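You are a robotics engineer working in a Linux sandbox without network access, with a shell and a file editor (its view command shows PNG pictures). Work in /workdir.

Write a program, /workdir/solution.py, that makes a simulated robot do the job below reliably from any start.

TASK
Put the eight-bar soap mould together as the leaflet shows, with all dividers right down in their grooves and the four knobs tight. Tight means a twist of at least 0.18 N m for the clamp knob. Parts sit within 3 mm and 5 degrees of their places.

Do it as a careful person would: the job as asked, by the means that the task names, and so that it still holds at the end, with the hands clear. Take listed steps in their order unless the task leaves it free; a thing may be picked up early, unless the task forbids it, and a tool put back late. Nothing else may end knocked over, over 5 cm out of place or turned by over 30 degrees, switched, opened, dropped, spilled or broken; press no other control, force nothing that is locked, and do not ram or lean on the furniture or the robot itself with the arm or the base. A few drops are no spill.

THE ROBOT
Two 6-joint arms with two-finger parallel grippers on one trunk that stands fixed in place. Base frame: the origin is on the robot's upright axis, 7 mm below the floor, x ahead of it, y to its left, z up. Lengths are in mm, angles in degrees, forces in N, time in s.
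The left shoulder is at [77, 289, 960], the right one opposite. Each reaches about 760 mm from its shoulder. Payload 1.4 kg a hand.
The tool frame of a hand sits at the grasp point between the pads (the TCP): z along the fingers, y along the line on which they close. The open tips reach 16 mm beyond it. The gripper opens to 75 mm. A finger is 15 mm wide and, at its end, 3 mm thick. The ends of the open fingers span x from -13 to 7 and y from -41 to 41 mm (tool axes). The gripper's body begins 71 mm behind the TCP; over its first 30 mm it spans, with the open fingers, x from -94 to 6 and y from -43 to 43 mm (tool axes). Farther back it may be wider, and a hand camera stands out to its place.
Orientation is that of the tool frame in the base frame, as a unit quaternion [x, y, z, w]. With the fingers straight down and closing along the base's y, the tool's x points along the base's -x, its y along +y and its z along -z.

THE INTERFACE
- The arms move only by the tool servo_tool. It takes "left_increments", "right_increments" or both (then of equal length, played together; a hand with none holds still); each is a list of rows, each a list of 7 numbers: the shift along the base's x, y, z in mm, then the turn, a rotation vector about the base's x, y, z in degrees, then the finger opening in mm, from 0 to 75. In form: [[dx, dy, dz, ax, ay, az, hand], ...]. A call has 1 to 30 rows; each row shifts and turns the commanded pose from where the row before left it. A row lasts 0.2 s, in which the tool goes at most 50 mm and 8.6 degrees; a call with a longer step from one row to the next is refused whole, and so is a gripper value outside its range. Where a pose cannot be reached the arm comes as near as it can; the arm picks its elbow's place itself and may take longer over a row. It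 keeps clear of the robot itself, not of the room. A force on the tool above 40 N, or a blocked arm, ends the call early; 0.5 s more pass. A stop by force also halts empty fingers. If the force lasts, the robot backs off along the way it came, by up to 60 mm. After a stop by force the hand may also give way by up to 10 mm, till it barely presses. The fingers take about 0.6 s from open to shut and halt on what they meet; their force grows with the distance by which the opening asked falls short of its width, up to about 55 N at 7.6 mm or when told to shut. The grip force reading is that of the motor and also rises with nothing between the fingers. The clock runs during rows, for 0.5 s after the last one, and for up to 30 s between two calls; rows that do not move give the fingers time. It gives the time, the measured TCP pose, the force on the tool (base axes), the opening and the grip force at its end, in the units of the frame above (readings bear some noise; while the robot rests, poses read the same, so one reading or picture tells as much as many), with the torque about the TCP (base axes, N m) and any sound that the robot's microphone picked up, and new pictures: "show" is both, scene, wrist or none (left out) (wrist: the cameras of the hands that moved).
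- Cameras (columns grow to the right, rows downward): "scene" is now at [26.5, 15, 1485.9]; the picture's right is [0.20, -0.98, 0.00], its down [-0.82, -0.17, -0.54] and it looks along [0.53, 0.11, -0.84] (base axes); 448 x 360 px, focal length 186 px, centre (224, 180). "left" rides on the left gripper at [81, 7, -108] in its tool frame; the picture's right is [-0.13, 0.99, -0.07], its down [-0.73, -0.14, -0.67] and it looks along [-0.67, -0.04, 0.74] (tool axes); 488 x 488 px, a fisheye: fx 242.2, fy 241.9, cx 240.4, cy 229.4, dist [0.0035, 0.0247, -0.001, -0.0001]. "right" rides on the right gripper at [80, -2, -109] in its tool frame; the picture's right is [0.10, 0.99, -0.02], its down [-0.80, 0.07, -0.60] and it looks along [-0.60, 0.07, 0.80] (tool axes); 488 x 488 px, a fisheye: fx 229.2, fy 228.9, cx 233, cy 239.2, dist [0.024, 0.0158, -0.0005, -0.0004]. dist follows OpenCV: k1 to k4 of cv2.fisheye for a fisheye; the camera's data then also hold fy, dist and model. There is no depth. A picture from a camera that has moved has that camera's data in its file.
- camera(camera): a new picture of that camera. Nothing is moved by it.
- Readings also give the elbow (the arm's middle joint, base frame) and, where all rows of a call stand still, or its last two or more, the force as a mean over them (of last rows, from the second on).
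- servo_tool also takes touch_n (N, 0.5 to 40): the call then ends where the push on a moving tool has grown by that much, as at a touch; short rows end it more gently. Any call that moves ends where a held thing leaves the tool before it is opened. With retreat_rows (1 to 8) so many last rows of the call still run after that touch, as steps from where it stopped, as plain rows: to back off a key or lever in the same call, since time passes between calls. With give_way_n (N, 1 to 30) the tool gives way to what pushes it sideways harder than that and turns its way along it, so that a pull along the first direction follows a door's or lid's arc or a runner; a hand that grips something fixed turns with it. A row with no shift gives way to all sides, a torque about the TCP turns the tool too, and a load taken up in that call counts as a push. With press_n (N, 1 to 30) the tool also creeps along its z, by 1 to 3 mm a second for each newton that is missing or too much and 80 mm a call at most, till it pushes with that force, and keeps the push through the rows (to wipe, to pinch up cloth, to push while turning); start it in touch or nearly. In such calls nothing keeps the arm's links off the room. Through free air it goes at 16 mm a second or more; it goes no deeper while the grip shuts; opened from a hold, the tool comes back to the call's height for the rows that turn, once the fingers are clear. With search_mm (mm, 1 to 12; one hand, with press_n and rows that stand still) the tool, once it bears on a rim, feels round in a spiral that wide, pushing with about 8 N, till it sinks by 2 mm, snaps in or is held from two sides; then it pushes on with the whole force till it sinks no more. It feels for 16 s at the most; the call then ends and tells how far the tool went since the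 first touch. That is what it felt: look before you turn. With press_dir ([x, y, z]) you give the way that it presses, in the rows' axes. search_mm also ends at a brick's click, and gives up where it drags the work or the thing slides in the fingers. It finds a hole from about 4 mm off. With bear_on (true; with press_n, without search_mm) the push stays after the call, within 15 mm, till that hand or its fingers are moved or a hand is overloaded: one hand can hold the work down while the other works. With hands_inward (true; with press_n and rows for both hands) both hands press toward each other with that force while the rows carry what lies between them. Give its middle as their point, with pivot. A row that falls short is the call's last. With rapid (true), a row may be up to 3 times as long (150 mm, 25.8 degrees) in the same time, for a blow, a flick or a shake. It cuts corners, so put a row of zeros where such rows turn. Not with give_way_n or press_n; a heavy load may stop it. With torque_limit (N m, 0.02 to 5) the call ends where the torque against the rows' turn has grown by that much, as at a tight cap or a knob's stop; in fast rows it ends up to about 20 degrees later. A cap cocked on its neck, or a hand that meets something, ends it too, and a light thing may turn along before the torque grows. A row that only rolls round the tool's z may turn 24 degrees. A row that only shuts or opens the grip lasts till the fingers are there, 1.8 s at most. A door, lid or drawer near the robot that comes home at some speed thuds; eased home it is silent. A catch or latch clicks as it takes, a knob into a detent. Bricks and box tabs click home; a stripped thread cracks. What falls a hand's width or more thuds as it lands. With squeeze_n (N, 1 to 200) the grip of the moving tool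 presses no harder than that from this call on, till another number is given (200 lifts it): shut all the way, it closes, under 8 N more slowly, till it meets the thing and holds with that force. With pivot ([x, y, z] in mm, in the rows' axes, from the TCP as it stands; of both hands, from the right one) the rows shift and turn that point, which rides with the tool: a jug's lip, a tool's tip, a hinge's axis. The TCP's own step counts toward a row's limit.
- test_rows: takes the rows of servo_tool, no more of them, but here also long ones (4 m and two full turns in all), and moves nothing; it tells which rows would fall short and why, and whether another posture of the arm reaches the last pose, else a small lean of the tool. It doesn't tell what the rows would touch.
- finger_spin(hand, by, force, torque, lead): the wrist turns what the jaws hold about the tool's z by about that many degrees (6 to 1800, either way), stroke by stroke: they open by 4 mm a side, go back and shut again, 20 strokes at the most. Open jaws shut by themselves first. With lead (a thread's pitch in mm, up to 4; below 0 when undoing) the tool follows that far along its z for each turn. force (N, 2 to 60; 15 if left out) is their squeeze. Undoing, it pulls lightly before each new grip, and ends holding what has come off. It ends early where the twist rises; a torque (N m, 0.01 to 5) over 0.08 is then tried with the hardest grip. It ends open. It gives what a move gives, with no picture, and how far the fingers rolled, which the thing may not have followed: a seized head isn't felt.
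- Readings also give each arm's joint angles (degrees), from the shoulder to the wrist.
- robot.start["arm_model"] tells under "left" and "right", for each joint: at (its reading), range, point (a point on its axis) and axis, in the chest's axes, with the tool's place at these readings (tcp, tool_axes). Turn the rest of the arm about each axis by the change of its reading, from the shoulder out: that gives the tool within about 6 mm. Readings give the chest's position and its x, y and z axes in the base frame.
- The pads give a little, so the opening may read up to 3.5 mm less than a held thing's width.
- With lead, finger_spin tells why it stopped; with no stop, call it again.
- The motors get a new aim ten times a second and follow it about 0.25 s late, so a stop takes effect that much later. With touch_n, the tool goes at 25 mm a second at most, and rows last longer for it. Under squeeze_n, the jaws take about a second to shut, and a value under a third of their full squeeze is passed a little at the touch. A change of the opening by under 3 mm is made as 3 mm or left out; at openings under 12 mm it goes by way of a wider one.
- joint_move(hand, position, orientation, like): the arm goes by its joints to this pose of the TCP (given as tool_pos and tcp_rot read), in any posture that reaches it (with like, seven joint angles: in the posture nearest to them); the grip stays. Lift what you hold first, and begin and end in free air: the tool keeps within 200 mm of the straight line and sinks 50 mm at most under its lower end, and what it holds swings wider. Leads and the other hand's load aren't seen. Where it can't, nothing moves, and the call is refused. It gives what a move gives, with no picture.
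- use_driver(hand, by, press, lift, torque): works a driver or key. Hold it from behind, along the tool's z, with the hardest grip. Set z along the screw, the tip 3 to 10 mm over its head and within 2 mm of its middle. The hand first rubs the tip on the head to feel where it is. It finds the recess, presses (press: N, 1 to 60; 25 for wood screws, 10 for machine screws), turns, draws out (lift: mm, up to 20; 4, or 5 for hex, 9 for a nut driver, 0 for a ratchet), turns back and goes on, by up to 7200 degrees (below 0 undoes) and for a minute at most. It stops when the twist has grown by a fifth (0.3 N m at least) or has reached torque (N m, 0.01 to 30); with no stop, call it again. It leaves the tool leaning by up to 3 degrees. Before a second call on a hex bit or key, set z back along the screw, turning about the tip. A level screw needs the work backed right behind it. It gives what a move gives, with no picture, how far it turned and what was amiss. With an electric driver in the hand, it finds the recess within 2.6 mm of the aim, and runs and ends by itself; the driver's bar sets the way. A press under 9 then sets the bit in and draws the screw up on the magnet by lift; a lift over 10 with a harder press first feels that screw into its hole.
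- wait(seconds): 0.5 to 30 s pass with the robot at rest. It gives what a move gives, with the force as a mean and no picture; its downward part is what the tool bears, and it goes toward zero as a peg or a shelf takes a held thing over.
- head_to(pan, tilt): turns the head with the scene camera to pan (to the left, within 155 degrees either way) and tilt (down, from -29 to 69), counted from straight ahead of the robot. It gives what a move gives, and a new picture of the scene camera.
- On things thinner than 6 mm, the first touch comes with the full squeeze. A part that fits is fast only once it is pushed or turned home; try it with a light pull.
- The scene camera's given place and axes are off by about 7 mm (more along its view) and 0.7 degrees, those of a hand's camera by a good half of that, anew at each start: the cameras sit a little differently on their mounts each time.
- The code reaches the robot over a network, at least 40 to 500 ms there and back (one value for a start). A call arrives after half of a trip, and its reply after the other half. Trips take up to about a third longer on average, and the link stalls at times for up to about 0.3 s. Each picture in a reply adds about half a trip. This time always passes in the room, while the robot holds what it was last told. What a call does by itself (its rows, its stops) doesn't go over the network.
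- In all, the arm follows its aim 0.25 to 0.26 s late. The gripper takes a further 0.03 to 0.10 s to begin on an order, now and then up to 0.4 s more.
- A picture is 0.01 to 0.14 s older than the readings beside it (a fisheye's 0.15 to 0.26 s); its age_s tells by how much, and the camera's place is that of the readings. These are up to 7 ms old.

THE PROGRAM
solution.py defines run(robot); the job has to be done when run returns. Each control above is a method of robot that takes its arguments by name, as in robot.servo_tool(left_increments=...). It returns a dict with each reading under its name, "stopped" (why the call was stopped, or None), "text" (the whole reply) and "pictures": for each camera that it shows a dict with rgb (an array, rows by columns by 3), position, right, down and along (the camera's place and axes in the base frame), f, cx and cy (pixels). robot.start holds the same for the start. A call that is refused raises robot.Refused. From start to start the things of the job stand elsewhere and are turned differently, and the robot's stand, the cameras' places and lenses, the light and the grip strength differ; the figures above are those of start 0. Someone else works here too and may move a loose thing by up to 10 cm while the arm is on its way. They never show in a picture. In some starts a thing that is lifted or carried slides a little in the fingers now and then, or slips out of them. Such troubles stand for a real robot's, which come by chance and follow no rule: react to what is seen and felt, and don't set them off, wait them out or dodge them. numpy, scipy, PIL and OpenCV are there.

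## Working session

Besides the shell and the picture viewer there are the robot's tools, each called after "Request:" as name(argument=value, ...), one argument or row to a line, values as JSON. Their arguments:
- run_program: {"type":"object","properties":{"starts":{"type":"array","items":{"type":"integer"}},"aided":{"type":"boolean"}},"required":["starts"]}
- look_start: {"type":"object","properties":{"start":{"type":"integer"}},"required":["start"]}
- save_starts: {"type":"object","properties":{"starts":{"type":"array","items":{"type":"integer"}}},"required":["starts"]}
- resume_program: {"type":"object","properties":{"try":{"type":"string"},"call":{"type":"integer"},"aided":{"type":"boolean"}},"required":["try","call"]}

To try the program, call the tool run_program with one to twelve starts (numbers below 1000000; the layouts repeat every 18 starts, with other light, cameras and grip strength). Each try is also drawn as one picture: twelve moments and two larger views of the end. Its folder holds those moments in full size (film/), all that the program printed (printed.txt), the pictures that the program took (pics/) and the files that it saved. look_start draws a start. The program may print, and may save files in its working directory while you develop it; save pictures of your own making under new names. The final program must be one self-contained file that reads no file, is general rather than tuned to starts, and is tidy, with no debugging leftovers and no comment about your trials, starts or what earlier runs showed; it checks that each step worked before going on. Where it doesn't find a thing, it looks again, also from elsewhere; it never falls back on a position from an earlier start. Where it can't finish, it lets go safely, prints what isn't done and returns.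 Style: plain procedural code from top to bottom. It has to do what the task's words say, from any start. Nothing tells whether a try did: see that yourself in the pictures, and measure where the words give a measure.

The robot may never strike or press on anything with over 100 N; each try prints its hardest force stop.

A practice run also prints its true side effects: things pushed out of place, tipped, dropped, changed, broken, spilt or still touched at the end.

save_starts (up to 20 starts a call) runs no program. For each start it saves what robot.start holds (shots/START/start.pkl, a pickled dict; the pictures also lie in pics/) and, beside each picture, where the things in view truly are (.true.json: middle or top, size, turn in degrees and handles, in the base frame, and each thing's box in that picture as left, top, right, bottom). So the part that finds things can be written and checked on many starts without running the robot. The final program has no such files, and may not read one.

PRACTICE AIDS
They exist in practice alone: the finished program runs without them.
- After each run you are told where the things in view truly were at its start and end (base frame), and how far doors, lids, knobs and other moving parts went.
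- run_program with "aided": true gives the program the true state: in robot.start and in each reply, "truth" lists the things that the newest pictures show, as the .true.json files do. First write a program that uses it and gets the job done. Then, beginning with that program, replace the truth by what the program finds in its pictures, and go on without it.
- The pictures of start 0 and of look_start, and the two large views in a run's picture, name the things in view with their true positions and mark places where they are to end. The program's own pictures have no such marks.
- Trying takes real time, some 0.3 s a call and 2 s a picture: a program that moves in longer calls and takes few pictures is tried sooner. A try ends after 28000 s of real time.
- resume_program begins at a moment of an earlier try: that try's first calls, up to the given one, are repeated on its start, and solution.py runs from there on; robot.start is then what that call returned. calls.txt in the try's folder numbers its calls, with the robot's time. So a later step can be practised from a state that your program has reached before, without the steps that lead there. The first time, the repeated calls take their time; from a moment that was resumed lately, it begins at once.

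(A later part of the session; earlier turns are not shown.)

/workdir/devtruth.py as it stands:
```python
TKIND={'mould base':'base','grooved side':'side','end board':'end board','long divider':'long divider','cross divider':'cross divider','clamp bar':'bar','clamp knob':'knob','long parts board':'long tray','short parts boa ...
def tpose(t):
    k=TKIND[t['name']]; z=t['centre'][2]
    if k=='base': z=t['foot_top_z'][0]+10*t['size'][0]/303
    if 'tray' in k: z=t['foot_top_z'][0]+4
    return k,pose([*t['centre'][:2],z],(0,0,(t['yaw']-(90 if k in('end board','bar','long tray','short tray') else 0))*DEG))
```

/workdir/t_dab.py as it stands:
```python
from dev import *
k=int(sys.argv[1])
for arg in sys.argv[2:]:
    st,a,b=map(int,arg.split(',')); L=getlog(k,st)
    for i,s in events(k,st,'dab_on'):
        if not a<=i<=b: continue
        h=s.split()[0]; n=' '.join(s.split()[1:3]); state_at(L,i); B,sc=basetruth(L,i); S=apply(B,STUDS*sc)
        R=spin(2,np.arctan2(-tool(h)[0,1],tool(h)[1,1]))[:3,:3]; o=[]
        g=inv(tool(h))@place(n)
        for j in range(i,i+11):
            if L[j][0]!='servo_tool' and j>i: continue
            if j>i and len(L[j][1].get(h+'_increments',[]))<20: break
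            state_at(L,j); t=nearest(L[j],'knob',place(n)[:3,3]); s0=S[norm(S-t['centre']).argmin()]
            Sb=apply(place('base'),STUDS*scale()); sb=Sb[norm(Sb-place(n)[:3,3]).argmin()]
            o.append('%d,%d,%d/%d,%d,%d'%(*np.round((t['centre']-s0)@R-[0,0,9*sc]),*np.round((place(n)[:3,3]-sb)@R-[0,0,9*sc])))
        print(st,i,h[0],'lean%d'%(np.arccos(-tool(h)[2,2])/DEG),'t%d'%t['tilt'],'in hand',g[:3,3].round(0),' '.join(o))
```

```bash
cd /workdir && cat src/g_plan.py && cat dev.py
```

```text
# ---------------------------------------------------------------- choosing hands and grips

def make_seats():
    """Where each part belongs on the base, in the leaflet's order."""
    def seat(x, y, z, degrees):
        return pose((x, y, z), (0, 0, degrees * DEG))

    return {"side": [seat(0, -90, 32.5, 0), seat(0, 90, 32.5, 180)],
            "end board": [seat(113.4, 0, 32.5, 90), seat(-113.4, 0, 32.5, -90)],
            "long divider": [seat(0, 0, 32.2, 0)],
            "cross divider": [seat(x, 0, 32.2, 90) for x in (-54.7, 0, 54.7)],
            "bar": [seat(x, 0, 60, 90) for x in (-128.6, 128.6)],
            "knob": [seat(x, y, 74, 0) for x, y, _ in STUDS]}


SEATS = make_seats()
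ENTRY = {"side": 69, "end board": 45, "long divider": 45, "cross divider": 45, "bar": 24, "knob": 14}  # over the seat
WEIGHT = {"side": 1.4, "end board": 0.6, "long divider": 0.4, "cross divider": 0.3, "bar": 0.9, "knob": 0.1}  # about N


def seat_pose(seat, base=None):
    scaled = seat.copy()
    scaled[:3, 3] *= scale()
    return (place("base") if base is None else base) @ scaled


def seated(kind):
    return [name for name in NAMES[kind] if name in BODY and BODY[name]["parent"] == "base"]


def free_seats(kind):
    return [seat for seat in SEATS[kind] if not any(np.allclose(BODY[name]["seat"], seat) for name in seated(kind))]


def twins(kind):
    """The turns that leave a part looking the same."""
    if kind == "knob":
        return spin(2, np.arange(24) * 15 * DEG)
    axes = {"side": [1], "end board": [1], "bar": [0, 1, 2]}.get(kind, [2])
    return np.array([np.eye(4)] + [spin(axis, np.pi) for axis in axes])


def grips(kind, all_faces):
    """Tool poses in a part's axes from which it can be held, and how awkward each one is."""
    half = SHAPE[kind]["half"] * scale()
    faces, places, yaws, leans = [0, 180, 90, -90], np.linspace(-0.75, 0.75, 11) * half[0], [0, 180], range(-16, 41, 8)
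    if kind == "knob":
        faces, places, yaws = faces[:2], [0], [0, 90, 180, 270] if all_faces else yaws
        leans = range(-56, 57, 8) if all_faces else range(-24, 41, 8)
    poses, costs = [], []
    for roll in faces if all_faces else faces[:1]:
        height = half[1 if roll % 180 else 2]
        deepest = min((26 if kind == "side" else 24) * scale(), 2 * height - (4 if kind == "knob" else 1))
        depths = [deepest, 15] if deepest > 20 else [deepest, 8] if deepest > 12 else [deepest]
        for depth, x, yaw, lean in itertools.product(depths, places, np.radians(yaws), np.radians(leans)):
            tips = 16 * np.cos(lean) + max(6 * np.sin(lean), -4 * np.sin(lean))
            poses.append(spin(0, roll * DEG) @ hand_pose((x, 0, height - depth + tips), yaw, lean))
            costs.append((WEIGHT[kind] * x / 45) ** 2 + abs(x) / 100 + lean ** 2 + 1.5 * (depth < deepest))
    ends = apply(inv(np.array(poses)), half * [(-1, 0, 1), (1, 0, 1)])
    unseen = np.any(ends[..., 0] - 81 > 0.15 * (ends[..., 2] + 108), 1)
    return np.array(poses), np.array(costs) + 0.7 * unseen * (kind in ("end board", "cross divider"))


def grip_width(kind, grip):
    half = SHAPE[kind]["half"] * scale()
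    return 2 * half[np.argmax(np.abs(grip[..., :3, 1]), -1) * (kind != "knob")]


def strain(hand, poses, rise=0.0):
    """How near the joints come to their limits at these tool poses and rise mm above them; inf: out of reach."""
    room = np.minimum(reach(hand, poses)[1], reach(hand, raised(poses, rise))[1]) / DEG
    return np.where(room > 3, (np.maximum(14 - room, 0) / 8) ** 2, np.inf)


def finger_room(poses, openings, boxes):
    """Least gap between the boxes and a hand at each pose and opening."""
    middles = HAND_BALLS[:, :3] + np.multiply.outer(openings / 2, np.outer(HAND_BALLS[:, 4], (0, 1, 0)))
    radii = HAND_BALLS[:, 3] + np.clip(HAND_BALLS[:, 3] - 8, 0, 4)
    return clearance(apply(poses, middles), radii, boxes, 6.0)


def access(hand, name, spots, held, rise, slack=4.0):
    """Cost of each grip on the part at each spot, coming from above with slack mm beside each finger."""
    poses = spots[:, None] @ held
    slant = poses[..., 2, 2] + 1
    cost = np.where(slant < 0.55, strain(hand, poses, rise) + (8 * np.maximum(slant - 0.25, 0)) ** 2, np.inf)
    able = np.isfinite(cost)
    if able.any():
        openings = np.broadcast_to(grip_width(BODY[name]["kind"], held), able.shape)[able] + 2 * slack
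        boxes = solids([name])
        room = finger_room(shift(z=3) @ poses[able], openings, boxes)
        cost[able] += np.where(room > -3.5, 0.3 * np.maximum(3 - room, 0) ** 2, np.inf)
    return cost


def resting_spots(name):
    """Poses on the mould at which a part may be stood down for a new grip."""
    kind = BODY[name]["kind"]
    if "divider" in kind:
        return np.zeros((0, 4, 4))
    floor = {"bar": 55, "knob": 65}.get(kind, LINER[2])
    across = (-128.6, 128.6) if kind == "knob" else (-55, 0, 55)
    spots = np.array([seat_pose(pose((x, y, floor + SHAPE[kind]["half"][2]), (0, 0, yaw * DEG)))
                      for x in across for y in (-35, 35) for yaw in range(0, 360, 20)])
    middles, radii = thing_balls(name)
    return spots[clearance(apply(shift(z=8) @ spots, middles), radii, solids([name])) > 6]


def meeting_spots(all_faces):
    """Poses over the mould at which a part may pass from hand to hand."""
    rolls = range(0, 360, 45) if all_faces else [0]
    return np.array([shift(x, y, bench() + z) @ spin(2, yaw * DEG) @ spin(0, roll * DEG)
                     for x, y, z in ((350, 0, 170), (420, 0, 170), (380, 70, 170), (380, -70, 170), (370, 0, 240))
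                     for yaw in range(0, 360, 30) for roll in rolls])


def hands_apart(kind, held):
    """For each pair of grips, the gap between two hands that hold the part so."""
    bulk = HAND_BALLS[(HAND_BALLS[:, 3] > 12) & (np.abs(HAND_BALLS[:, 1]) != 10), :4]
    tips = [(x, y, z, 1) for x, z in ((0, 12), (-8, 0)) for y in (-17, 17)] if kind == "knob" else [(0, 0, 8, 12), (-10, 0, -12, 20)]
    bulk = np.vstack([bulk, tips, [(-15, 0, -40, 28), (-45, 0, -45, 28), (-72, 0, -58, 24)]])
    middles, radii = np.float32(apply(held, bulk[:, :3])), np.float32(bulk[:, 3])
    return np.array([ball_gap(middles, radii, one, radii) for one in middles])


def reach_cost(base, holds):
    """How hard the seats are to reach with the base at that pose, given the grips for each kind."""
    total = 0.0
    for kind, (held, awkward) in holds.items():
        for seat in SEATS[kind]:
            poses = (seat_pose(seat, base) @ twins(kind))[:, None] @ held
            upright = poses[..., 2, 2] < -0.7
            costs = [strain(hand, poses[upright], ENTRY[kind] * scale() + 20) for hand in HANDS]
            if kind == "knob":
                total += 0.5 / (0.02 + np.isfinite(costs).mean(1).max())
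            else:
                total += min(30, (costs + np.broadcast_to(awkward, upright.shape)[upright]).min())
    return total


def better_stand():
    """Where to draw the base so that the arms reach all of it; None if it is well placed."""
    base = place("base")
    holds = {kind: tuple(part[::3] for part in grips(kind, False)) for kind in ("side", "end board", "bar", "knob")}
    rim = np.vstack([frame_points(*(half_size("base")[:2] - 4)), lattice((-1, 1), (-1, 1), [0]) * (half_size("base") - 4)])
    boxes = solids(family("base"))[1:]
    least = min(clearance(apply(base, rim), 4, boxes), 4)
    best, lowest = None, reach_cost(base, holds) - 8
    for x, y, degrees in itertools.product(range(0, -81, -10), (-20, 0, 20), (-16, -8, 0, 8, 16)):
        way = np.array([nudge(base, share * np.array([x, y, 0, 0, 0, degrees * DEG])) for share in (0.3, 0.65, 1)])
        cost = (x * x + y * y) / 30 ** 2 + (degrees / 10) ** 2
        on_bench = apply(inv(ROBOT["bench edge"]) @ way[-1], rim)[:, 0].min() > 0
        if cost < lowest and on_bench and clearance(apply(way, rim), 4, boxes).min() >= least - 1:
            cost += reach_cost(way[-1], holds)
            if cost < lowest:
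                best, lowest = way[-1], cost
    return best


def seating_cost(hand, name, goals, held):
    """Cost of putting a part in its seat, for each of its twin poses there and each grip."""
    kind = BODY[name]["kind"]
    cost = access(hand, name, goals, held, ENTRY[kind] * scale() + 14, 5.0)
    if kind == "knob":
        for side in (-1, 1):
            cost += np.minimum(strain(hand, (goals @ spin(2, side * 35 * DEG))[:, None] @ held), 2)
    return cost


def taking_ways(name, held):
    """Poses into which the closing fingers may square a loose part, and what that costs with each grip."""
    T, kind = place(name), BODY[name]["kind"]
    if kind == "knob":
        return T @ twins(kind), np.zeros((1, len(held)))
    lean = np.arctan2(T[2, 1], T[2, 2])
    skews = np.array([0, 10, 20] if 25 * DEG < abs(lean) < 78 * DEG else [0]) * DEG
    rim = shift(z=half_size(name)[2] - 8)
    costs = np.outer((skews / 0.2) ** 2, np.where(held[:, 2, 2] < -0.5, 1, 1000))
    costs += (len(skews) > 1) * np.minimum((held[:, 0, 3] / 15) ** 2, 8)  # what it leans on stands near its ends
    return T @ rim @ spin(0, -np.sign(lean) * skews) @ inv(rim), costs


def next_step(name, seats, whim, detours):
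    """The next thing to do to get a part to one of the seats, with the cost of the whole way.

    whim adds chance to the choice of grips; with detours the part may be stood down or handed over on its way.
    """
    kind, holder = BODY[name]["kind"], BODY[name]["parent"]
    now = place(name) @ twins(kind)
    upward = tool(holder)[:3, 2] * -1 if holder in HANDS else UP
    set_place(name, now[np.argmax(now[:, :3, 2] @ upward - 1e-3 * np.arange(len(now)))], holder)
    all_faces = place(name)[:3, 2] @ upward < 0.5
    held, awkward = grips(kind, all_faces)
    awkward += whim * RNG.random(len(held))
    if holder in HANDS:
        held, awkward = np.concatenate([held, [inv(place(name)) @ tool(holder)]]), np.r_[awkward, 50]
    goals = np.concatenate([seat_pose(seat) @ twins(kind) for seat in seats])
    starts, skewing = taking_ways(name, held)
    taking = {hand: access(hand, name, starts, held, 50) + awkward + skewing for hand in HANDS if holder not in HANDS}

    to_go, steps = {}, {}
    for hand in HANDS:
        cost = seating_cost(hand, name, goals, held)
        to_go[hand], steps[hand] = cost.min(0), [dict(do="seat", spot=goals[i]) for i in cost.argmin(0)]

    def first_step():
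        if holder in HANDS:
            return dict(steps[holder][-1], hand=holder, cost=to_go[holder][-1])
        hand = min(HANDS, key=lambda h: (taking[h] + to_go[h]).min())
        total = taking[hand] + to_go[hand]
        i, j = np.unravel_index(total.argmin(), total.shape)
        return dict(do="take", hand=hand, grip=inv(place(name)) @ starts[i] @ held[j], cost=total[i, j],
                    then=steps[hand][j])

    def improve(hand, cost, step_for):
        for j in np.flatnonzero(cost < to_go[hand]):
            to_go[hand][j], steps[hand][j] = cost[j], step_for(j)

    if not detours:
        return first_step()
    rests, meetings = resting_spots(name), meeting_spots(all_faces)
    resting = {hand: access(hand, name, rests, held, 70) for hand in HANDS}
    meeting = {hand: strain(hand, meetings[:, None] @ held) + strain(hand, meetings[:, None] @ held @ shift(z=-45))
               for hand in HANDS}
    apart = hands_apart(kind, held)
    crowding = np.where(apart > 10, (np.maximum(25 - apart, 0) / 10) ** 2, np.inf)
    for _ in range(3):
        for hand in HANDS:
            if len(rests):
                onward = np.min([(resting[h] + awkward + to_go[h]).min(1) for h in HANDS], 0)
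                cost = resting[hand] + onward[:, None] + 5
                improve(hand, cost.min(0), lambda j: dict(do="rest", spot=rests[cost[:, j].argmin()]))
            for spot, mine, theirs in zip(meetings, meeting[hand], meeting[OTHER[hand]] + awkward + to_go[OTHER[hand]]):
                able = np.flatnonzero(np.isfinite(theirs))
                if len(able) and np.isfinite(mine).any():
                    cost = crowding[:, able] + theirs[able]
                    improve(hand, mine + cost.min(1) + 5,
                            lambda j: dict(do="pass", spot=spot, grip=held[able[cost[j].argmin()]]))
    return first_step()
# loads the source modules into one namespace for offline work
import os
os.environ.setdefault('OPENBLAS_NUM_THREADS','1')
import glob,pickle,time,sys
for _f in sorted(glob.glob('/workdir/src/*.py')): exec(compile(open(_f).read(),_f,'exec'))
from tools_view import load,truth,save,up,grid,plot
np.set_printoptions(precision=2,suppress=True,linewidth=200)
exec(open('/workdir/devtruth.py').read())
def draw(view,k=1.6,things=None,crop=330):
    im=up(view['picture']['rgb'],k).copy(); things=things or layout()
    fr=up(view['free'].astype(np.uint8),k); im[cv2.morphologyEx(fr,cv2.MORPH_GRADIENT,np.ones((2,2)))>0]=(0,0,255)
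    for n,(kind,T) in things.items():
        e=in_room(seen_edges(view,kind,T,[t for m,t in things.items() if m!=n]),T)
        if not len(e): continue
        for u,ok in zip(edge_pixels(view,e)[0],backed(view,e)): cv2.circle(im,(int(((u[0]+.5)*k-.5)*8),int(((u[1]+.5)*k-.5)*8)),7,(0,255,0) if ok else (255,0,0),-1,cv2.LINE_AA,3)
    return im if view['camera']=='scene' else im[:int(crop*k)][::-1,::-1]
COV0=COV.copy()
def reset():
    COV[:]=COV0; MEAN[:]=0; BODY.clear(); WHITE.clear()
import zlib
def getlog(k,st=None):
    f=open(glob.glob('/workdir/runs/%03d_start%s/log.pkl'%(k,'*' if st is None else st))[0],'rb'); L=[]
    try:
        while True: L.append(pickle.load(f))
    except (EOFError,pickle.UnpicklingError): return L[0] if isinstance(L[0],list) else L
def restore(b):
    s=pickle.loads(zlib.decompress(b)); n=len(s['MEAN']); MEAN[:]=0; COV[:]=0; MEAN[:n]=s['MEAN']; COV[:n,:n]=s['COV']; BODY.clear(); BODY.update(s['BODY']); ROBOT.update(s['ROBOT']); WHITE.update(s.get('WHITE',{})); LAST_SEEN.update(s.get('LAST_SEEN',{}))
    for h in HANDS: ARM[h].clear(); ARM[h].update(s['ARM'][h])
def moves(L):
    class R: start=L[0][2]
    wake(R); C={h:forward(h,ARM[h]['read']) for h in HANDS}; Q={h:ARM[h]['read'] for h in HANDS}; out=[]
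    for i,e in enumerate(L):
        n,k,r=e[:3]
        if n!='servo_tool': continue
        for h in HANDS:
            if h+'_increments' in k:
                c=[C[h]]
                for row in k[h+'_increments']: c.append(nudge(c[-1],np.array(row[:6])*[1,1,1,DEG,DEG,DEG]))
                C[h]=c[-1]; q=read_joints(h,r); p,a=joint_lines(h,arm_frames(h,q)); tcp=forward(h,q)[:3,3]
                tau=np.cross(a,tcp-p)@r[h+'_force']/1000+a@r[h+'_wrist_torque']
                out.append(dict(i=i,h=h,c=inverse(h,np.array(c))[0]/DEG,q0=Q[h]/DEG,q1=q/DEG,tau=tau,r=r))
            Q[h]=read_joints(h,r)
    return out
def scat(sets,lim,w=330,title='',ylim=None):
    im=np.full((w,w,3),255,np.uint8); ylim=ylim or lim; f=lambda x,y:(int(w/2+x/lim*w/2),int(w/2-y/ylim*w/2))
    for g in np.arange(-10,10.1,.5): cv2.line(im,f(g,-ylim),f(g,ylim),(225,)*3 if g else (0,0,0)); cv2.line(im,f(-lim,g),f(lim,g),(225,)*3 if g else (0,0,0))
    for (X,Y),c in zip(sets,[(255,0,0),(0,150,0),(0,0,255),(200,0,200)]):
        for x,y in zip(X,Y): cv2.circle(im,f(np.clip(x,-lim*.98,lim*.98),y),2,c,-1)
    cv2.putText(im,title,(5,14),0,.5,(0,0,0)); cv2.rectangle(im,(0,0),(w-1,w-1),(0,0,0)); return im
def relook(L,i,learn=True):
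    n,k,r,sn=L[i]; restore(sn); c=k.get('camera','scene'); v=make_view(c,r['pictures'][c])
    return study(v) if learn else v
def raw(L,i): return L[i][2]['pictures'][L[i][1].get('camera','scene')]['rgb']
def sub(f,a,b,n=1):
    f=glob.glob('/workdir/src/%s*'%f)[0] if len(f)==1 else f
    s=open(f).read(); assert s.count(a)>=1,(f,a); open(f,'w').write(s.replace(a,b,n))
def alltruth(L,upto=40):
    out=[]
    for e in L[:upto]:
        for t in e[2].get('truth',[]):
            if not any(o['name']==t['name'] and norm(np.subtract(o['centre'],t['centre']))<6 for o in out): out.append(t)
    return out
def replay(L):
    """yields (i,camera,picture) while following the readings"""
    class R: start=L[0][2]
    reset(); wake(R)
    for i,e in enumerate(L):
        n,k,r=e[:3]
        if n=='servo_tool':
            ROBOT['reply']=r
            for h in HANDS: note_joints(h,read_joints(h,r)); ARM[h]['width']=r[h+'_grip_width']
        if n=='camera': yield i,k['camera'],r['pictures'][k['camera']]
SETS=[(13,s) for s in (180,181,183,184,185,188,189,190,194,195)]+[(12,0),(12,1),(12,2)]
def track(L,kinds,a=0,b=99999,tol=0.9):
    """prints each new true place of these kinds"""
    seen=[]
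    for i,e in enumerate(L):
        if e[0] not in('camera','start'): continue
        for t in e[2].get('truth',[]):
            k=TKIND.get(t['name'])
            if k in kinds and not any(o['name']==t['name'] and norm(np.r_[np.subtract(o['centre'],t['centre'])*(.4,.4,1),np.subtract(o['foot_top_z'],t['foot_top_z'])*.5])<tol for o in seen):
                seen.append(t)
                if a<=i<=b: print('#%d'%i,k[:5],np.round(t['centre'],1),t['foot_top_z'],int(t['yaw']),end='; ')
    print()
def basetruth(L,i):
    for e in L[i::-1]:
        for t in e[2].get('truth',[]):
            if t['name']=='mould base': return tpose(t)[1],t['size'][0]/303
def onbase(L,a,b,kinds=None,every=False):
    """true poses in the base's axes (nominal mm) of parts over the base, whenever they change"""
    last=[];lb=None
    for i in range(a,min(b,len(L))):
        e=L[i]; B,s=basetruth(L,i); o=[]
        for t in e[2].get('truth',[]):
            k=TKIND.get(t['name']); p=apply(inv(B),[t['centre']])[0]/s
            if k in (kinds or SEATS) and abs(p[0])<170 and abs(p[1])<130:
                o.append((k[0].upper(),np.r_[p[:2],p[2]-SEATS[k][0][2,3],(t['yaw']-heading(B)/DEG+45)%90-45 if k!='knob' else 0,t['tilt']]))
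        new=[x for x in o if not any(y[0]==x[0] and np.abs(x[1]-y[1]).max()<1.6 for y in last)]
        mv=lb is not None and norm(gap(lb,B)*[1,1,1,60,60,60])>1.6
        if lb is None or mv: lb=B
        rows=e[1].get('left_increments',e[1].get('right_increments',[]))
        if (new or mv) and i>a: print('#%d(%d)'%(i,len(rows)),*['%s[%.0f %.0f %.0f y%.0f t%.0f]'%(x[0],*x[1]) for x in new],'base%s'%B[:2,3] if mv else '',end='| ')
        last=[y for y in last if not any(y[0]==x[0] and norm(x[1][:2]-y[1][:2])<20 for x in new)]+new
    print('\n')
def state_at(L,i):
    """belief just after call i, from the last picture before it"""
    j=max(k for k in range(i+1) if L[k][0]=='camera'); v=relook(L,j)
    for e in L[j+1:i+1]:
        ROBOT['reply']=e[2]
        for h in HANDS: note_joints(h,read_joints(h,e[2])); ARM[h]['width']=e[2][h+'_grip_width']
    return v
def events(k,st,word):
    import re
    return [(int(m[1]),m[2]) for m in (re.match(r'\[(\d+) \d+s\] %s ?(.*)'%word,l) for l in open('/workdir/runs/%03d_start%d/out.txt'%(k,st))) if m]
def nearest(e,kind,p):
    c=[t for t in e[2].get('truth',[]) if TKIND.get(t['name'])==kind]
    return min(c,key=lambda t:norm(np.subtract(t['centre'],p))) if c else None
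def cams(L,a=0,b=99999): return [k for k in range(a,min(b,len(L))) if L[k][0]=='camera']
def trace(L,a,b,kind,step=1):
    for i in range(a,min(b,len(L)),step):
        r=L[i][2]
        if L[i][0]!='servo_tool': continue
        h='left' if 'left_increments' in L[i][1] else 'right'; tp=np.array(r[h+'_tool_pos']); k=nearest(L[i],kind,tp)
        R=Rotation.from_quat(r[h+'_tcp_rot']).as_matrix()
        print(i,h[0],len(L[i][1][h+'_increments']),tp.round().astype(int),'y%d l%d w%.1f'%(np.arctan2(-R[0,1],R[1,1])/DEG,np.arccos(-R[2,2])/DEG,r[h+'_grip_width']),'F',np.round(r[h+'_force']).astype(int),k and (np.round(k['centre']).astype(int).tolist(),int(k['yaw']),k['tilt']))
```

```bash
cd /workdir && python t_dab.py 16 33,0,9999 35,0,9999 32,0,9999 29,0,9999 31,0,9999 30,0,9999 21,0,9999 22,0,9999 2>&1 | cut -c1-260
```

```text
33 453 l lean1 t2 in hand [-3. -0.  9.] 0,1,7/0,0,7 0,1,-6/0,1,-6
33 544 l lean2 t0 in hand [ 1. -0. 10.] 3,0,7/1,0,6 0,1,-7/0,0,-7
33 668 l lean24 t0 in hand [ 7. -0. 14.] 1,-1,6/0,0,6 0,-1,-7/-1,0,-6
33 751 l lean30 t0 in hand [ 5. -0.  7.] -2,-1,6/0,0,5 -1,0,-7/1,1,-7
35 759 l lean4 t0 in hand [-1. -0.  8.] -1,1,7/0,1,6 0,0,-7/1,-1,-7
35 871 l lean33 t0 in hand [ 7. -0. 10.] -1,-2,3/-1,0,4 7,2,0/6,3,0 -1,0,-7/-1,0,-7
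35 1030 l lean29 t2 in hand [ 8. -0. 17.] -1,1,4/-1,2,3 0,0,-5/1,1,-6
35 1127 l lean40 t1 in hand [ 7. -0.  5.] -3,0,7/-1,-1,6 0,-1,-5/1,-1,-6
32 471 r lean0 t0 in hand [-2.  0.  9.] 0,-1,5/0,0,5 1,0,-6/1,0,-6
32 562 l lean2 t2 in hand [-2.  0. 12.] -2,-1,9/0,1,7 -1,-1,-5/0,0,-7
32 689 l lean22 t0 in hand [2. 0. 9.] 0,0,7/1,0,6 1,2,-6/0,0,-7
32 915 l lean23 t1 in hand [ 4.  0. 12.] 0,-2,6/-2,0,5 4,1,0/3,2,-1 0,-2,-5/-2,1,-5
29 513 r lean2 t1 in hand [-1.  0. 11.] 0,0,7/1,-1,6 1,1,-4/1,1,-6
29 618 l lean18 t3 in hand [-1.  0.  8.] 1,0,4/0,0,5 -1,-1,-7/-1,0,-5 -1,-1,-6/1,1,-5
29 726 l lean5 t0 in hand [ 2. -0.  8.] 0,-1,5/1,0,5 -1,-1,-8/0,0,-9
29 806 r lean22 t1 in hand [ 5.  0. 11.] -1,1,7/-1,0,5 1,1,-5/1,1,-7
31 440 l lean0 t0 in hand [ 1. -0. 11.] -2,0,5/-1,-1,3 -1,1,-5/-1,-1,-7
31 538 l lean3 t2 in hand [-1. -0. 10.] 0,-1,7/0,-1,6 0,0,-5/1,0,-7
31 630 l lean0 t0 in hand [ 2. -0. 16.] 0,2,8/0,1,7 0,0,-6/-1,0,-7
31 752 l lean25 t3 in hand [-4. -0. 10.] 0,-1,7/1,-1,6 0,0,-6/1,0,-7
30 469 l lean4 t3 in hand [ 0.  0. 12.] 0,1,7/0,1,6 2,0,0/1,1,0 0,0,-3/-2,0,-3 5,2,1/4,2,0 2,4,0/3,3,0 2,-1,0/1,-1,0 1,3,0/1,3,0 4,0,0/3,0,1 0,0,-3/0,-2,-3 4,4,0/4,5,0
30 483 l lean4 t0 in hand [ 1. -0. 11.] 2,-1,8/1,0,9 0,0,-6/0,-1,-5
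30 605 l lean2 t0 in hand [-2. -0. 11.] -1,-1,8/0,0,6 0,-1,-6/0,-1,-7
30 702 l lean15 t0 in hand [ 2. -0. 10.] -2,1,6/0,1,5 -1,0,-6/0,1,-7
30 823 l lean24 t2 in hand [ 1. -0. 18.] -3,1,9/-1,1,7 0,1,-3/3,2,-5
21 463 r lean0 t0 in hand [-0. -0. 11.] 1,0,4/1,0,5 0,-1,-7/1,0,-7 0,-1,-7/1,0,-7
21 579 l lean1 t0 in hand [-2. -0. 13.] -1,0,8/1,0,7 0,0,-5/0,0,-6
21 690 r lean34 t1 in hand [ 5. -0.  8.] 2,-2,2/0,0,3 1,0,-4/-1,1,-4 1,0,-3/-2,0,-3 6,0,0/3,0,1 8,1,0/5,1,0 4,-3,0/1,0,1 1,0,-3/-2,0,-2 8,-3,0/5,-1,1 2,-3,0/-1,-2,0 5,2,0/3,1,1
21 704 r lean35 t2 in hand [ 6. -0.  7.] 2,1,6/-1,0,8 9,-1,0/6,0,2 2,-2,0/-2,-1,1 11,0,-4/7,-1,-1 6,6,1/3,5,1 8,-5,0/4,-5,1 3,2,-1/-1,0,1 10,-4,-2/7,-3,0 3,-4,0/-1,-3,1 11,4,-3/7,1,0
21 718 r lean36 t2 in hand [ 6. -0.  7.] 3,1,5/-1,0,6 8,-1,0/4,-1,2 5,-2,0/1,-1,2 10,0,0/6,-2,2 8,1,0/3,1,1 8,-3,0/4,0,2 1,0,-2/-2,1,0 9,-1,0/5,0,2 7,-2,0/3,0,0 10,2,0/6,0,2
21 732 r lean34 t0 in hand [ 7. -1.  6.] 5,0,6/0,0,9 9,-6,-3/5,-2,0 0,1,-7/-5,-3,-5 0,1,-7/-5,-2,-4
21 874 r lean40 t0 in hand [6. 0. 8.] -1,0,5/-1,1,6 0,0,-7/0,0,-5
22 514 r lean1 t0 in hand [-1.  0. 10.] -1,-1,8/-1,-1,7 0,0,-7/0,-1,-8
22 622 r lean0 t0 in hand [-0.  0. 12.] -1,-1,7/0,-1,6 0,0,-7/1,0,-8
22 707 r lean14 t0 in hand [ 3.  0. 11.] 1,1,9/1,1,9 -1,0,-7/-1,1,-8
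22 795 r lean38 t0 in hand [ 6. -0.  6.] 2,1,7/0,3,7 8,3,-1/5,4,-1 -1,0,-7/-3,-1,-7
```

```bash
cd /workdir && cat build.py ed.py; head -40 x4.py; ls runs | tail -14; cat src/d_vision.py | sed -n 150,339p
```

```text
import glob,sys
s='\n\n'.join(open(f).read().strip('\n')+'\n' for f in sorted(glob.glob('/workdir/src/*.py')))
if sys.argv[1:]!=['final']:
    s+='\n\n'+open('/workdir/devtruth.py').read()+open('/workdir/devh.py').read()+''.join(open(f).read() for f in sys.argv[1:])
open('/workdir/solution.py','w').write(s); compile(s,'solution.py','exec'); print(len(s.split('\n')),'lines')
import glob
def sub(f,a,b,n=1):
    f=glob.glob('/workdir/src/%s*'%f)[0] if len(f)==1 else f
    s=open(f).read(); assert s.count(a)>=1,(f,a); open(f,'w').write(s.replace(a,b,n))
def put(f,text):
    """replace (or append) top-level functions by name"""
    import re
    f=glob.glob('/workdir/src/%s*'%f)[0]; s=open(f).read().rstrip('\n')+'\n\n\n'; last=None
    for blk in text.strip('\n').split('\n\n\n'):
        m=re.match(r'def (\w+)\(',blk); k=s.find('\ndef %s('%m.group(1)) if m else -1
        if k>=0: e=s.find('\n\n\n',k+1); s=s[:k+1]+blk+s[e:]; last=k+1+len(blk)+3
        else:
            p=len(s) if last is None else last; s=s[:p]+blk+'\n\n\n'+s[p:]; last=p+len(blk)+3
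    open(f,'w').write(s.rstrip('\n')+'\n')
def drop(f,*names):
    f=glob.glob('/workdir/src/%s*'%f)[0]; s=open(f).read().rstrip('\n')+'\n\n\n'
    for n in names:
        k=s.index('\ndef %s('%n); e=s.find('\n\n\n',k+1); s=s[:k+1]+s[e+3:]
    open(f,'w').write(s.rstrip('\n')+'\n')
def devrun(robot):
    wake(robot); from_truth(robot.start['truth'])
    MEAN[SLOT['scale']]=robot.start['truth'][0]['size'][0]/303-1
    b=place('base')[:3,3]
    for h in HANDS: park(h)
    look('scene'); from_truth(TRUE)
    order('head_to',pan=0,tilt=58)
    for h in HANDS[::-1]:
        s=SIGN[h]
        for off,tw in(((-80,60*s,290),0),((-130,130*s,230),50*s),((-30,0,250),-50*s)):
            look_from(h,b,np.array(off),tw*DEG); from_truth(TRUE)
        c=place('long tray' if h=='left' else 'short tray')[:3,3].copy(); c[2]=b[2]+20
        for off,tw in(((-70,-70*s,290),0),((-70,70*s,290),0),((30,0,270),80*s),((-60,0,240),-70*s),((40,60*s,230),0)):
            look_from(h,c,np.array(off),tw*DEG); from_truth(TRUE)
        park(h)
    print('scale',scale(),len(BODY))
015_start7
015_start8
016_start20
016_start21
016_start22
016_start24
016_start27
016_start29
016_start30
016_start31
016_start32
016_start33
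016_start34
016_start35
def edge_maps(view):
    """The picture's edges sorted into twelve directions, at full, half and quarter size."""
    if "maps" not in view:
        gx, gy = view["slopes"]
        xx, yy, xy = (np.einsum("ijk,ijk->ij", a, b) for a, b in ((gx, gx), (gy, gy), (gx, gy)))
        angle, strength = np.arctan2(2 * xy, xx - yy) / 2, np.sqrt(np.hypot(xx - yy, 2 * xy))
        rows, columns = np.indices(angle.shape, np.float32)
        ridge = view["free"] & (strength > 3.5)
        for side in (-1, 1):
            ridge &= strength >= cv2.remap(strength, columns + side * np.cos(angle), rows + side * np.sin(angle),
                                           cv2.INTER_LINEAR)
        apart = np.abs((angle[ridge, None] * 12 / np.pi - np.arange(12) + 6) % 12 - 6)
        layers = np.zeros(angle.shape + (12,), np.float32)
        layers[ridge] = np.clip(1.7 - apart, 0, 1) * (strength / (strength + 12))[ridge, None]
        view["maps"] = []
        for _ in range(3):
            near = cv2.GaussianBlur(layers, (0, 0), 0.9)
            view["maps"].append(np.float16(3 * (near - cv2.blur(near, (11, 11)))))
            layers = 2 * cv2.pyrDown(layers)
    return view["maps"]


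def best_step(sightings, middle, spread, tries):
    """The step about middle, drawn from spread (6 by n), that best lays edge samples on their views' edges."""
    prepared, widest = [], 0
    for view, edges in sightings:
        edges = edges[RNG.permutation(len(edges))[:max(150, 450 // len(sightings))]]
        _, normals, slope = edge_pixels(view, edges)
        arms = edges[:, :3] - middle
        widest = max(widest, np.percentile(norm(np.c_[slope, np.cross(arms, slope)] @ spread), 80))
        layer = np.round(np.arctan2(normals[:, 1], normals[:, 0]) * 12 / np.pi).astype(int) % 12
        prepared.append((view, np.float32(arms), layer))

    def merit(draws, level):
        steps = draws @ spread.T
        turns = Rotation.from_rotvec(steps[:, 3:]).as_matrix()
        total = 0
        for view, arms, layer in prepared:
            back, chart = inv(view["pose"]), edge_maps(view)[level]
            local = (np.float32(back[:3, :3] @ turns).reshape(-1, 3) @ arms.T).reshape(len(steps), 3, -1)
            local += np.float32(apply(back, middle + steps[:, :3]))[..., None]
            pixels = (project(view, local.transpose(0, 2, 1)) / 2 ** level + 0.5).astype(np.int32)
            index = pixels[..., 1].clip(0, len(chart) - 1) * chart.shape[1] + pixels[..., 0].clip(0, chart.shape[1] - 1)
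            total = total + chart.ravel()[index * 12 + layer].sum(1, dtype=np.float32)
        return total / sum(len(arms) for _, arms, _ in prepared) - 0.002 * np.sum(draws ** 2, 1)

    levels = [2, 2, 1, 1, 1, 0, 0, 0, 0] if widest > 8 else [1, 1, 0, 0, 0, 0] if widest > 2.5 else [0, 0, 0, 0]
    size = spread.shape[1]
    draws = RNG.normal(size=(tries, size)) * np.linspace(0, 2, tries)[:, None] ** 0.5
    for age, level in enumerate(levels):
        best = draws[np.argsort(-merit(draws, level))[:20]]
        a, b, c = best[RNG.integers(0, 20, (3, tries // 3))]
        draws = a + (b - c) * RNG.uniform(0, 0.7, (len(a), 1)) + RNG.normal(size=a.shape) * 0.12 * 0.7 ** age
        draws += RNG.normal(size=a.shape) * (RNG.random(a.shape) < 0.06)
        draws = np.vstack([best, draws])
    return spread @ draws[0]


def relative_slope(view, name, middle):
    """How a thing moves against the camera, as a step about middle, with each number in the filter."""
    return adjoint(pose(-middle)) @ (place_slope(name) - view_slope(view))


def blur_of(view, slope, edges):
    """By how many pixels edge samples in the room may be off, given their slope."""
    pull = edge_pixels(view, edges)[2]
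    rows = np.c_[pull, np.cross(edges[:, :3], pull)]
    return np.sqrt(np.percentile(np.sum(rows @ (slope @ COV @ slope.T) * rows, 1), 95))


def snap(view, name, edges, tries):
    """Search widely for the edge samples that move with a thing, and shift the belief to the best place."""
    middle = edges[:, :3].mean(0)
    slope = relative_slope(view, name, middle)
    units = np.array([1, 1, 1, 100, 100, 100])
    doubt = slope @ COV @ slope.T + np.diag(1e-4 / units ** 2)
    sizes, ways = np.linalg.eigh(doubt * np.outer(units, units))
    step = best_step([(view, edges)], middle, ways * np.sqrt(sizes.clip(0)) / units[:, None], tries)
    wanted = inv(view["pose"]) @ nudge(pose(middle), step) @ pose(-middle) @ place(name)
    for _ in range(3):
        rest = pose(-middle) @ view["pose"] @ wanted @ inv(place(name)) @ pose(middle)
        MEAN[:] += COV @ slope.T @ np.linalg.solve(doubt, gap(np.eye(4), rest))
        aim(view)


def visible_things(view, names):
    """The edge samples in view of each of those things that shows at all."""
    things, found = layout(), {}
    for name in names:
        others = [thing for other, thing in things.items() if other != name]
        edges = seen_edges(view, *things[name], others)
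        if len(edges) >= 12:
            found[name] = edges
    return found


def settle(view, things, prior):
    """Shift the belief till the things' edge samples lie on the nearest edges; gives the new covariance."""
    rough = True
    for turn in range(7):
        terms, camera = [], view_slope(view)
        for name, local in things.items():
            T = place(name)
            edges = in_room(local, T)
            pixels, normals, pull = edge_pixels(view, edges)
            miss, clear = nearest_edges(view, pixels, normals)
            rows = np.c_[pull, np.cross(edges[:, :3], pull), np.sum(pull * (local[:, :3] @ T[:3, :3].T), 1),
                         normals, np.sum(normals * (pixels - view["centre"]), 1)]
            slope = np.vstack([place_slope(name) - camera, np.zeros((4, len(MEAN)))])
            slope[6, SLOT["scale"]] = 1
            slope[7:, SLOT[view["camera"], "lens"]] = np.eye(3)
            noise = np.hypot(0.8 + 1.6 * glare(view, pixels), 0.5 * norm(pull))
            terms.append((rows / noise[:, None], slope, miss / noise, clear))
        start = MEAN.copy()
        for width in (2.5, 1.5, 0.9) if rough else (0.6, 0.4):
            firmness, force = np.zeros_like(COV), np.zeros_like(MEAN)
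            for rows, slope, miss, clear in terms:
                weight = clear / (1 + ((miss - rows @ (slope @ (MEAN - start))) / width) ** 2) ** 1.5
                firmness += slope.T @ (rows.T * weight @ rows) @ slope
                force += slope.T @ (rows.T @ (weight * (miss + rows @ (slope @ (start - prior)))))
            after = np.linalg.solve(np.eye(len(MEAN)) + COV @ firmness, COV)
            MEAN[:] = prior + after @ force
        aim(view)
        if not rough:
            return (after + after.T) / 2
        rough = turn < 5 and max(np.abs(rows @ (slope @ (MEAN - start))).max() for rows, slope, _, _ in terms) > 0.7


def match(view, names, leader, least):
    """Fit things that move with leader to a view; the fit is kept if that share of their edges is backed."""
    prior, fits = MEAN.copy(), []
    for attempt in range(3):
        MEAN[:] = prior
        aim(view)
        things, blur = visible_things(view, names), 0.0
        if things:
            edges = np.vstack([in_room(local, place(name)) for name, local in things.items()])
            blur = blur_of(view, place_slope(leader) - view_slope(view), edges)
        if blur > 0.8:
            snap(view, leader, edges, 1200 if blur < 25 else 3600)
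            things = visible_things(view, names)
        if things:
            after = settle(view, things, prior)
            hits = {name: backed(view, in_room(local, place(name))) for name, local in things.items()}
            share = sum(hit.sum() for hit in hits.values()) / (sum(map(len, hits.values())) + 8)
            fits.append((share, MEAN.copy(), after, hits))
        if blur < 3 or (fits and fits[-1][0] > 0.75):
            break
    share, mean, after, hits = max(fits, key=lambda fit: fit[0], default=(0, prior, COV, {}))
    view["backing"].update({name: (hit.mean(), len(hit)) for name, hit in hits.items()})
    MEAN[:], COV[:] = (mean, after) if share >= least else (prior, COV)
    aim(view)
    return share >= least


def study(view):
    """Learn from a fresh view: first from the things whose places are well known, then from each of the others."""
    things = visible_things(view, [name for name in BODY if name not in FURNISHINGS])
    leaders = [name for name in BODY if BODY[name]["parent"] != "base" and set(family(name)) & set(things)]
    leaders.sort(key=lambda name: -sum(len(things.get(member, ())) for member in family(name)))
    standing = [name for name in leaders if BODY[name]["parent"] is None]
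    edges = {name: np.vstack([in_room(things[member], place(member)) for member in family(name) if member in things])
             for name in standing}
    slopes = {name: place_slope(name) for name in standing}
    groups = [[anchor] + [name for name in standing if name != anchor
                          and blur_of(view, slopes[name] - slopes[anchor], edges[name]) < 1.2]
              for anchor in standing[:3]]
    steady = max(groups, key=lambda group: sum(len(edges[name]) for name in group), default=[])
    if steady and not match(view, [member for name in steady for member in family(name)], steady[0], 0.48):
        steady = []
    for name in leaders:
        if name not in steady and sum(len(things.get(member, ())) for member in family(name)) >= 20:
            match(view, family(name), name, enough(name))
    return view


def glare(view, pixels):
    """Near 1 where overexposure spreads across edges."""
    return cv2.remap(view["glare"], np.float32(pixels)[None], None, cv2.INTER_LINEAR)[0]


def shows(view, name):
    """Whether a studied view bears out where a thing is, with all that rides on it."""
    backing = np.reshape([view["backing"][member] for member in family(name) if member in view["backing"]], (-1, 2))
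    return backing[:, 0] @ backing[:, 1] >= enough(name) * (backing[:, 1].sum() + 8)


def enough(name):
    """The share of a thing's edges that must show; those of the black knobs are often faint."""
    return 0.4 if "knob" in name else 0.48
```

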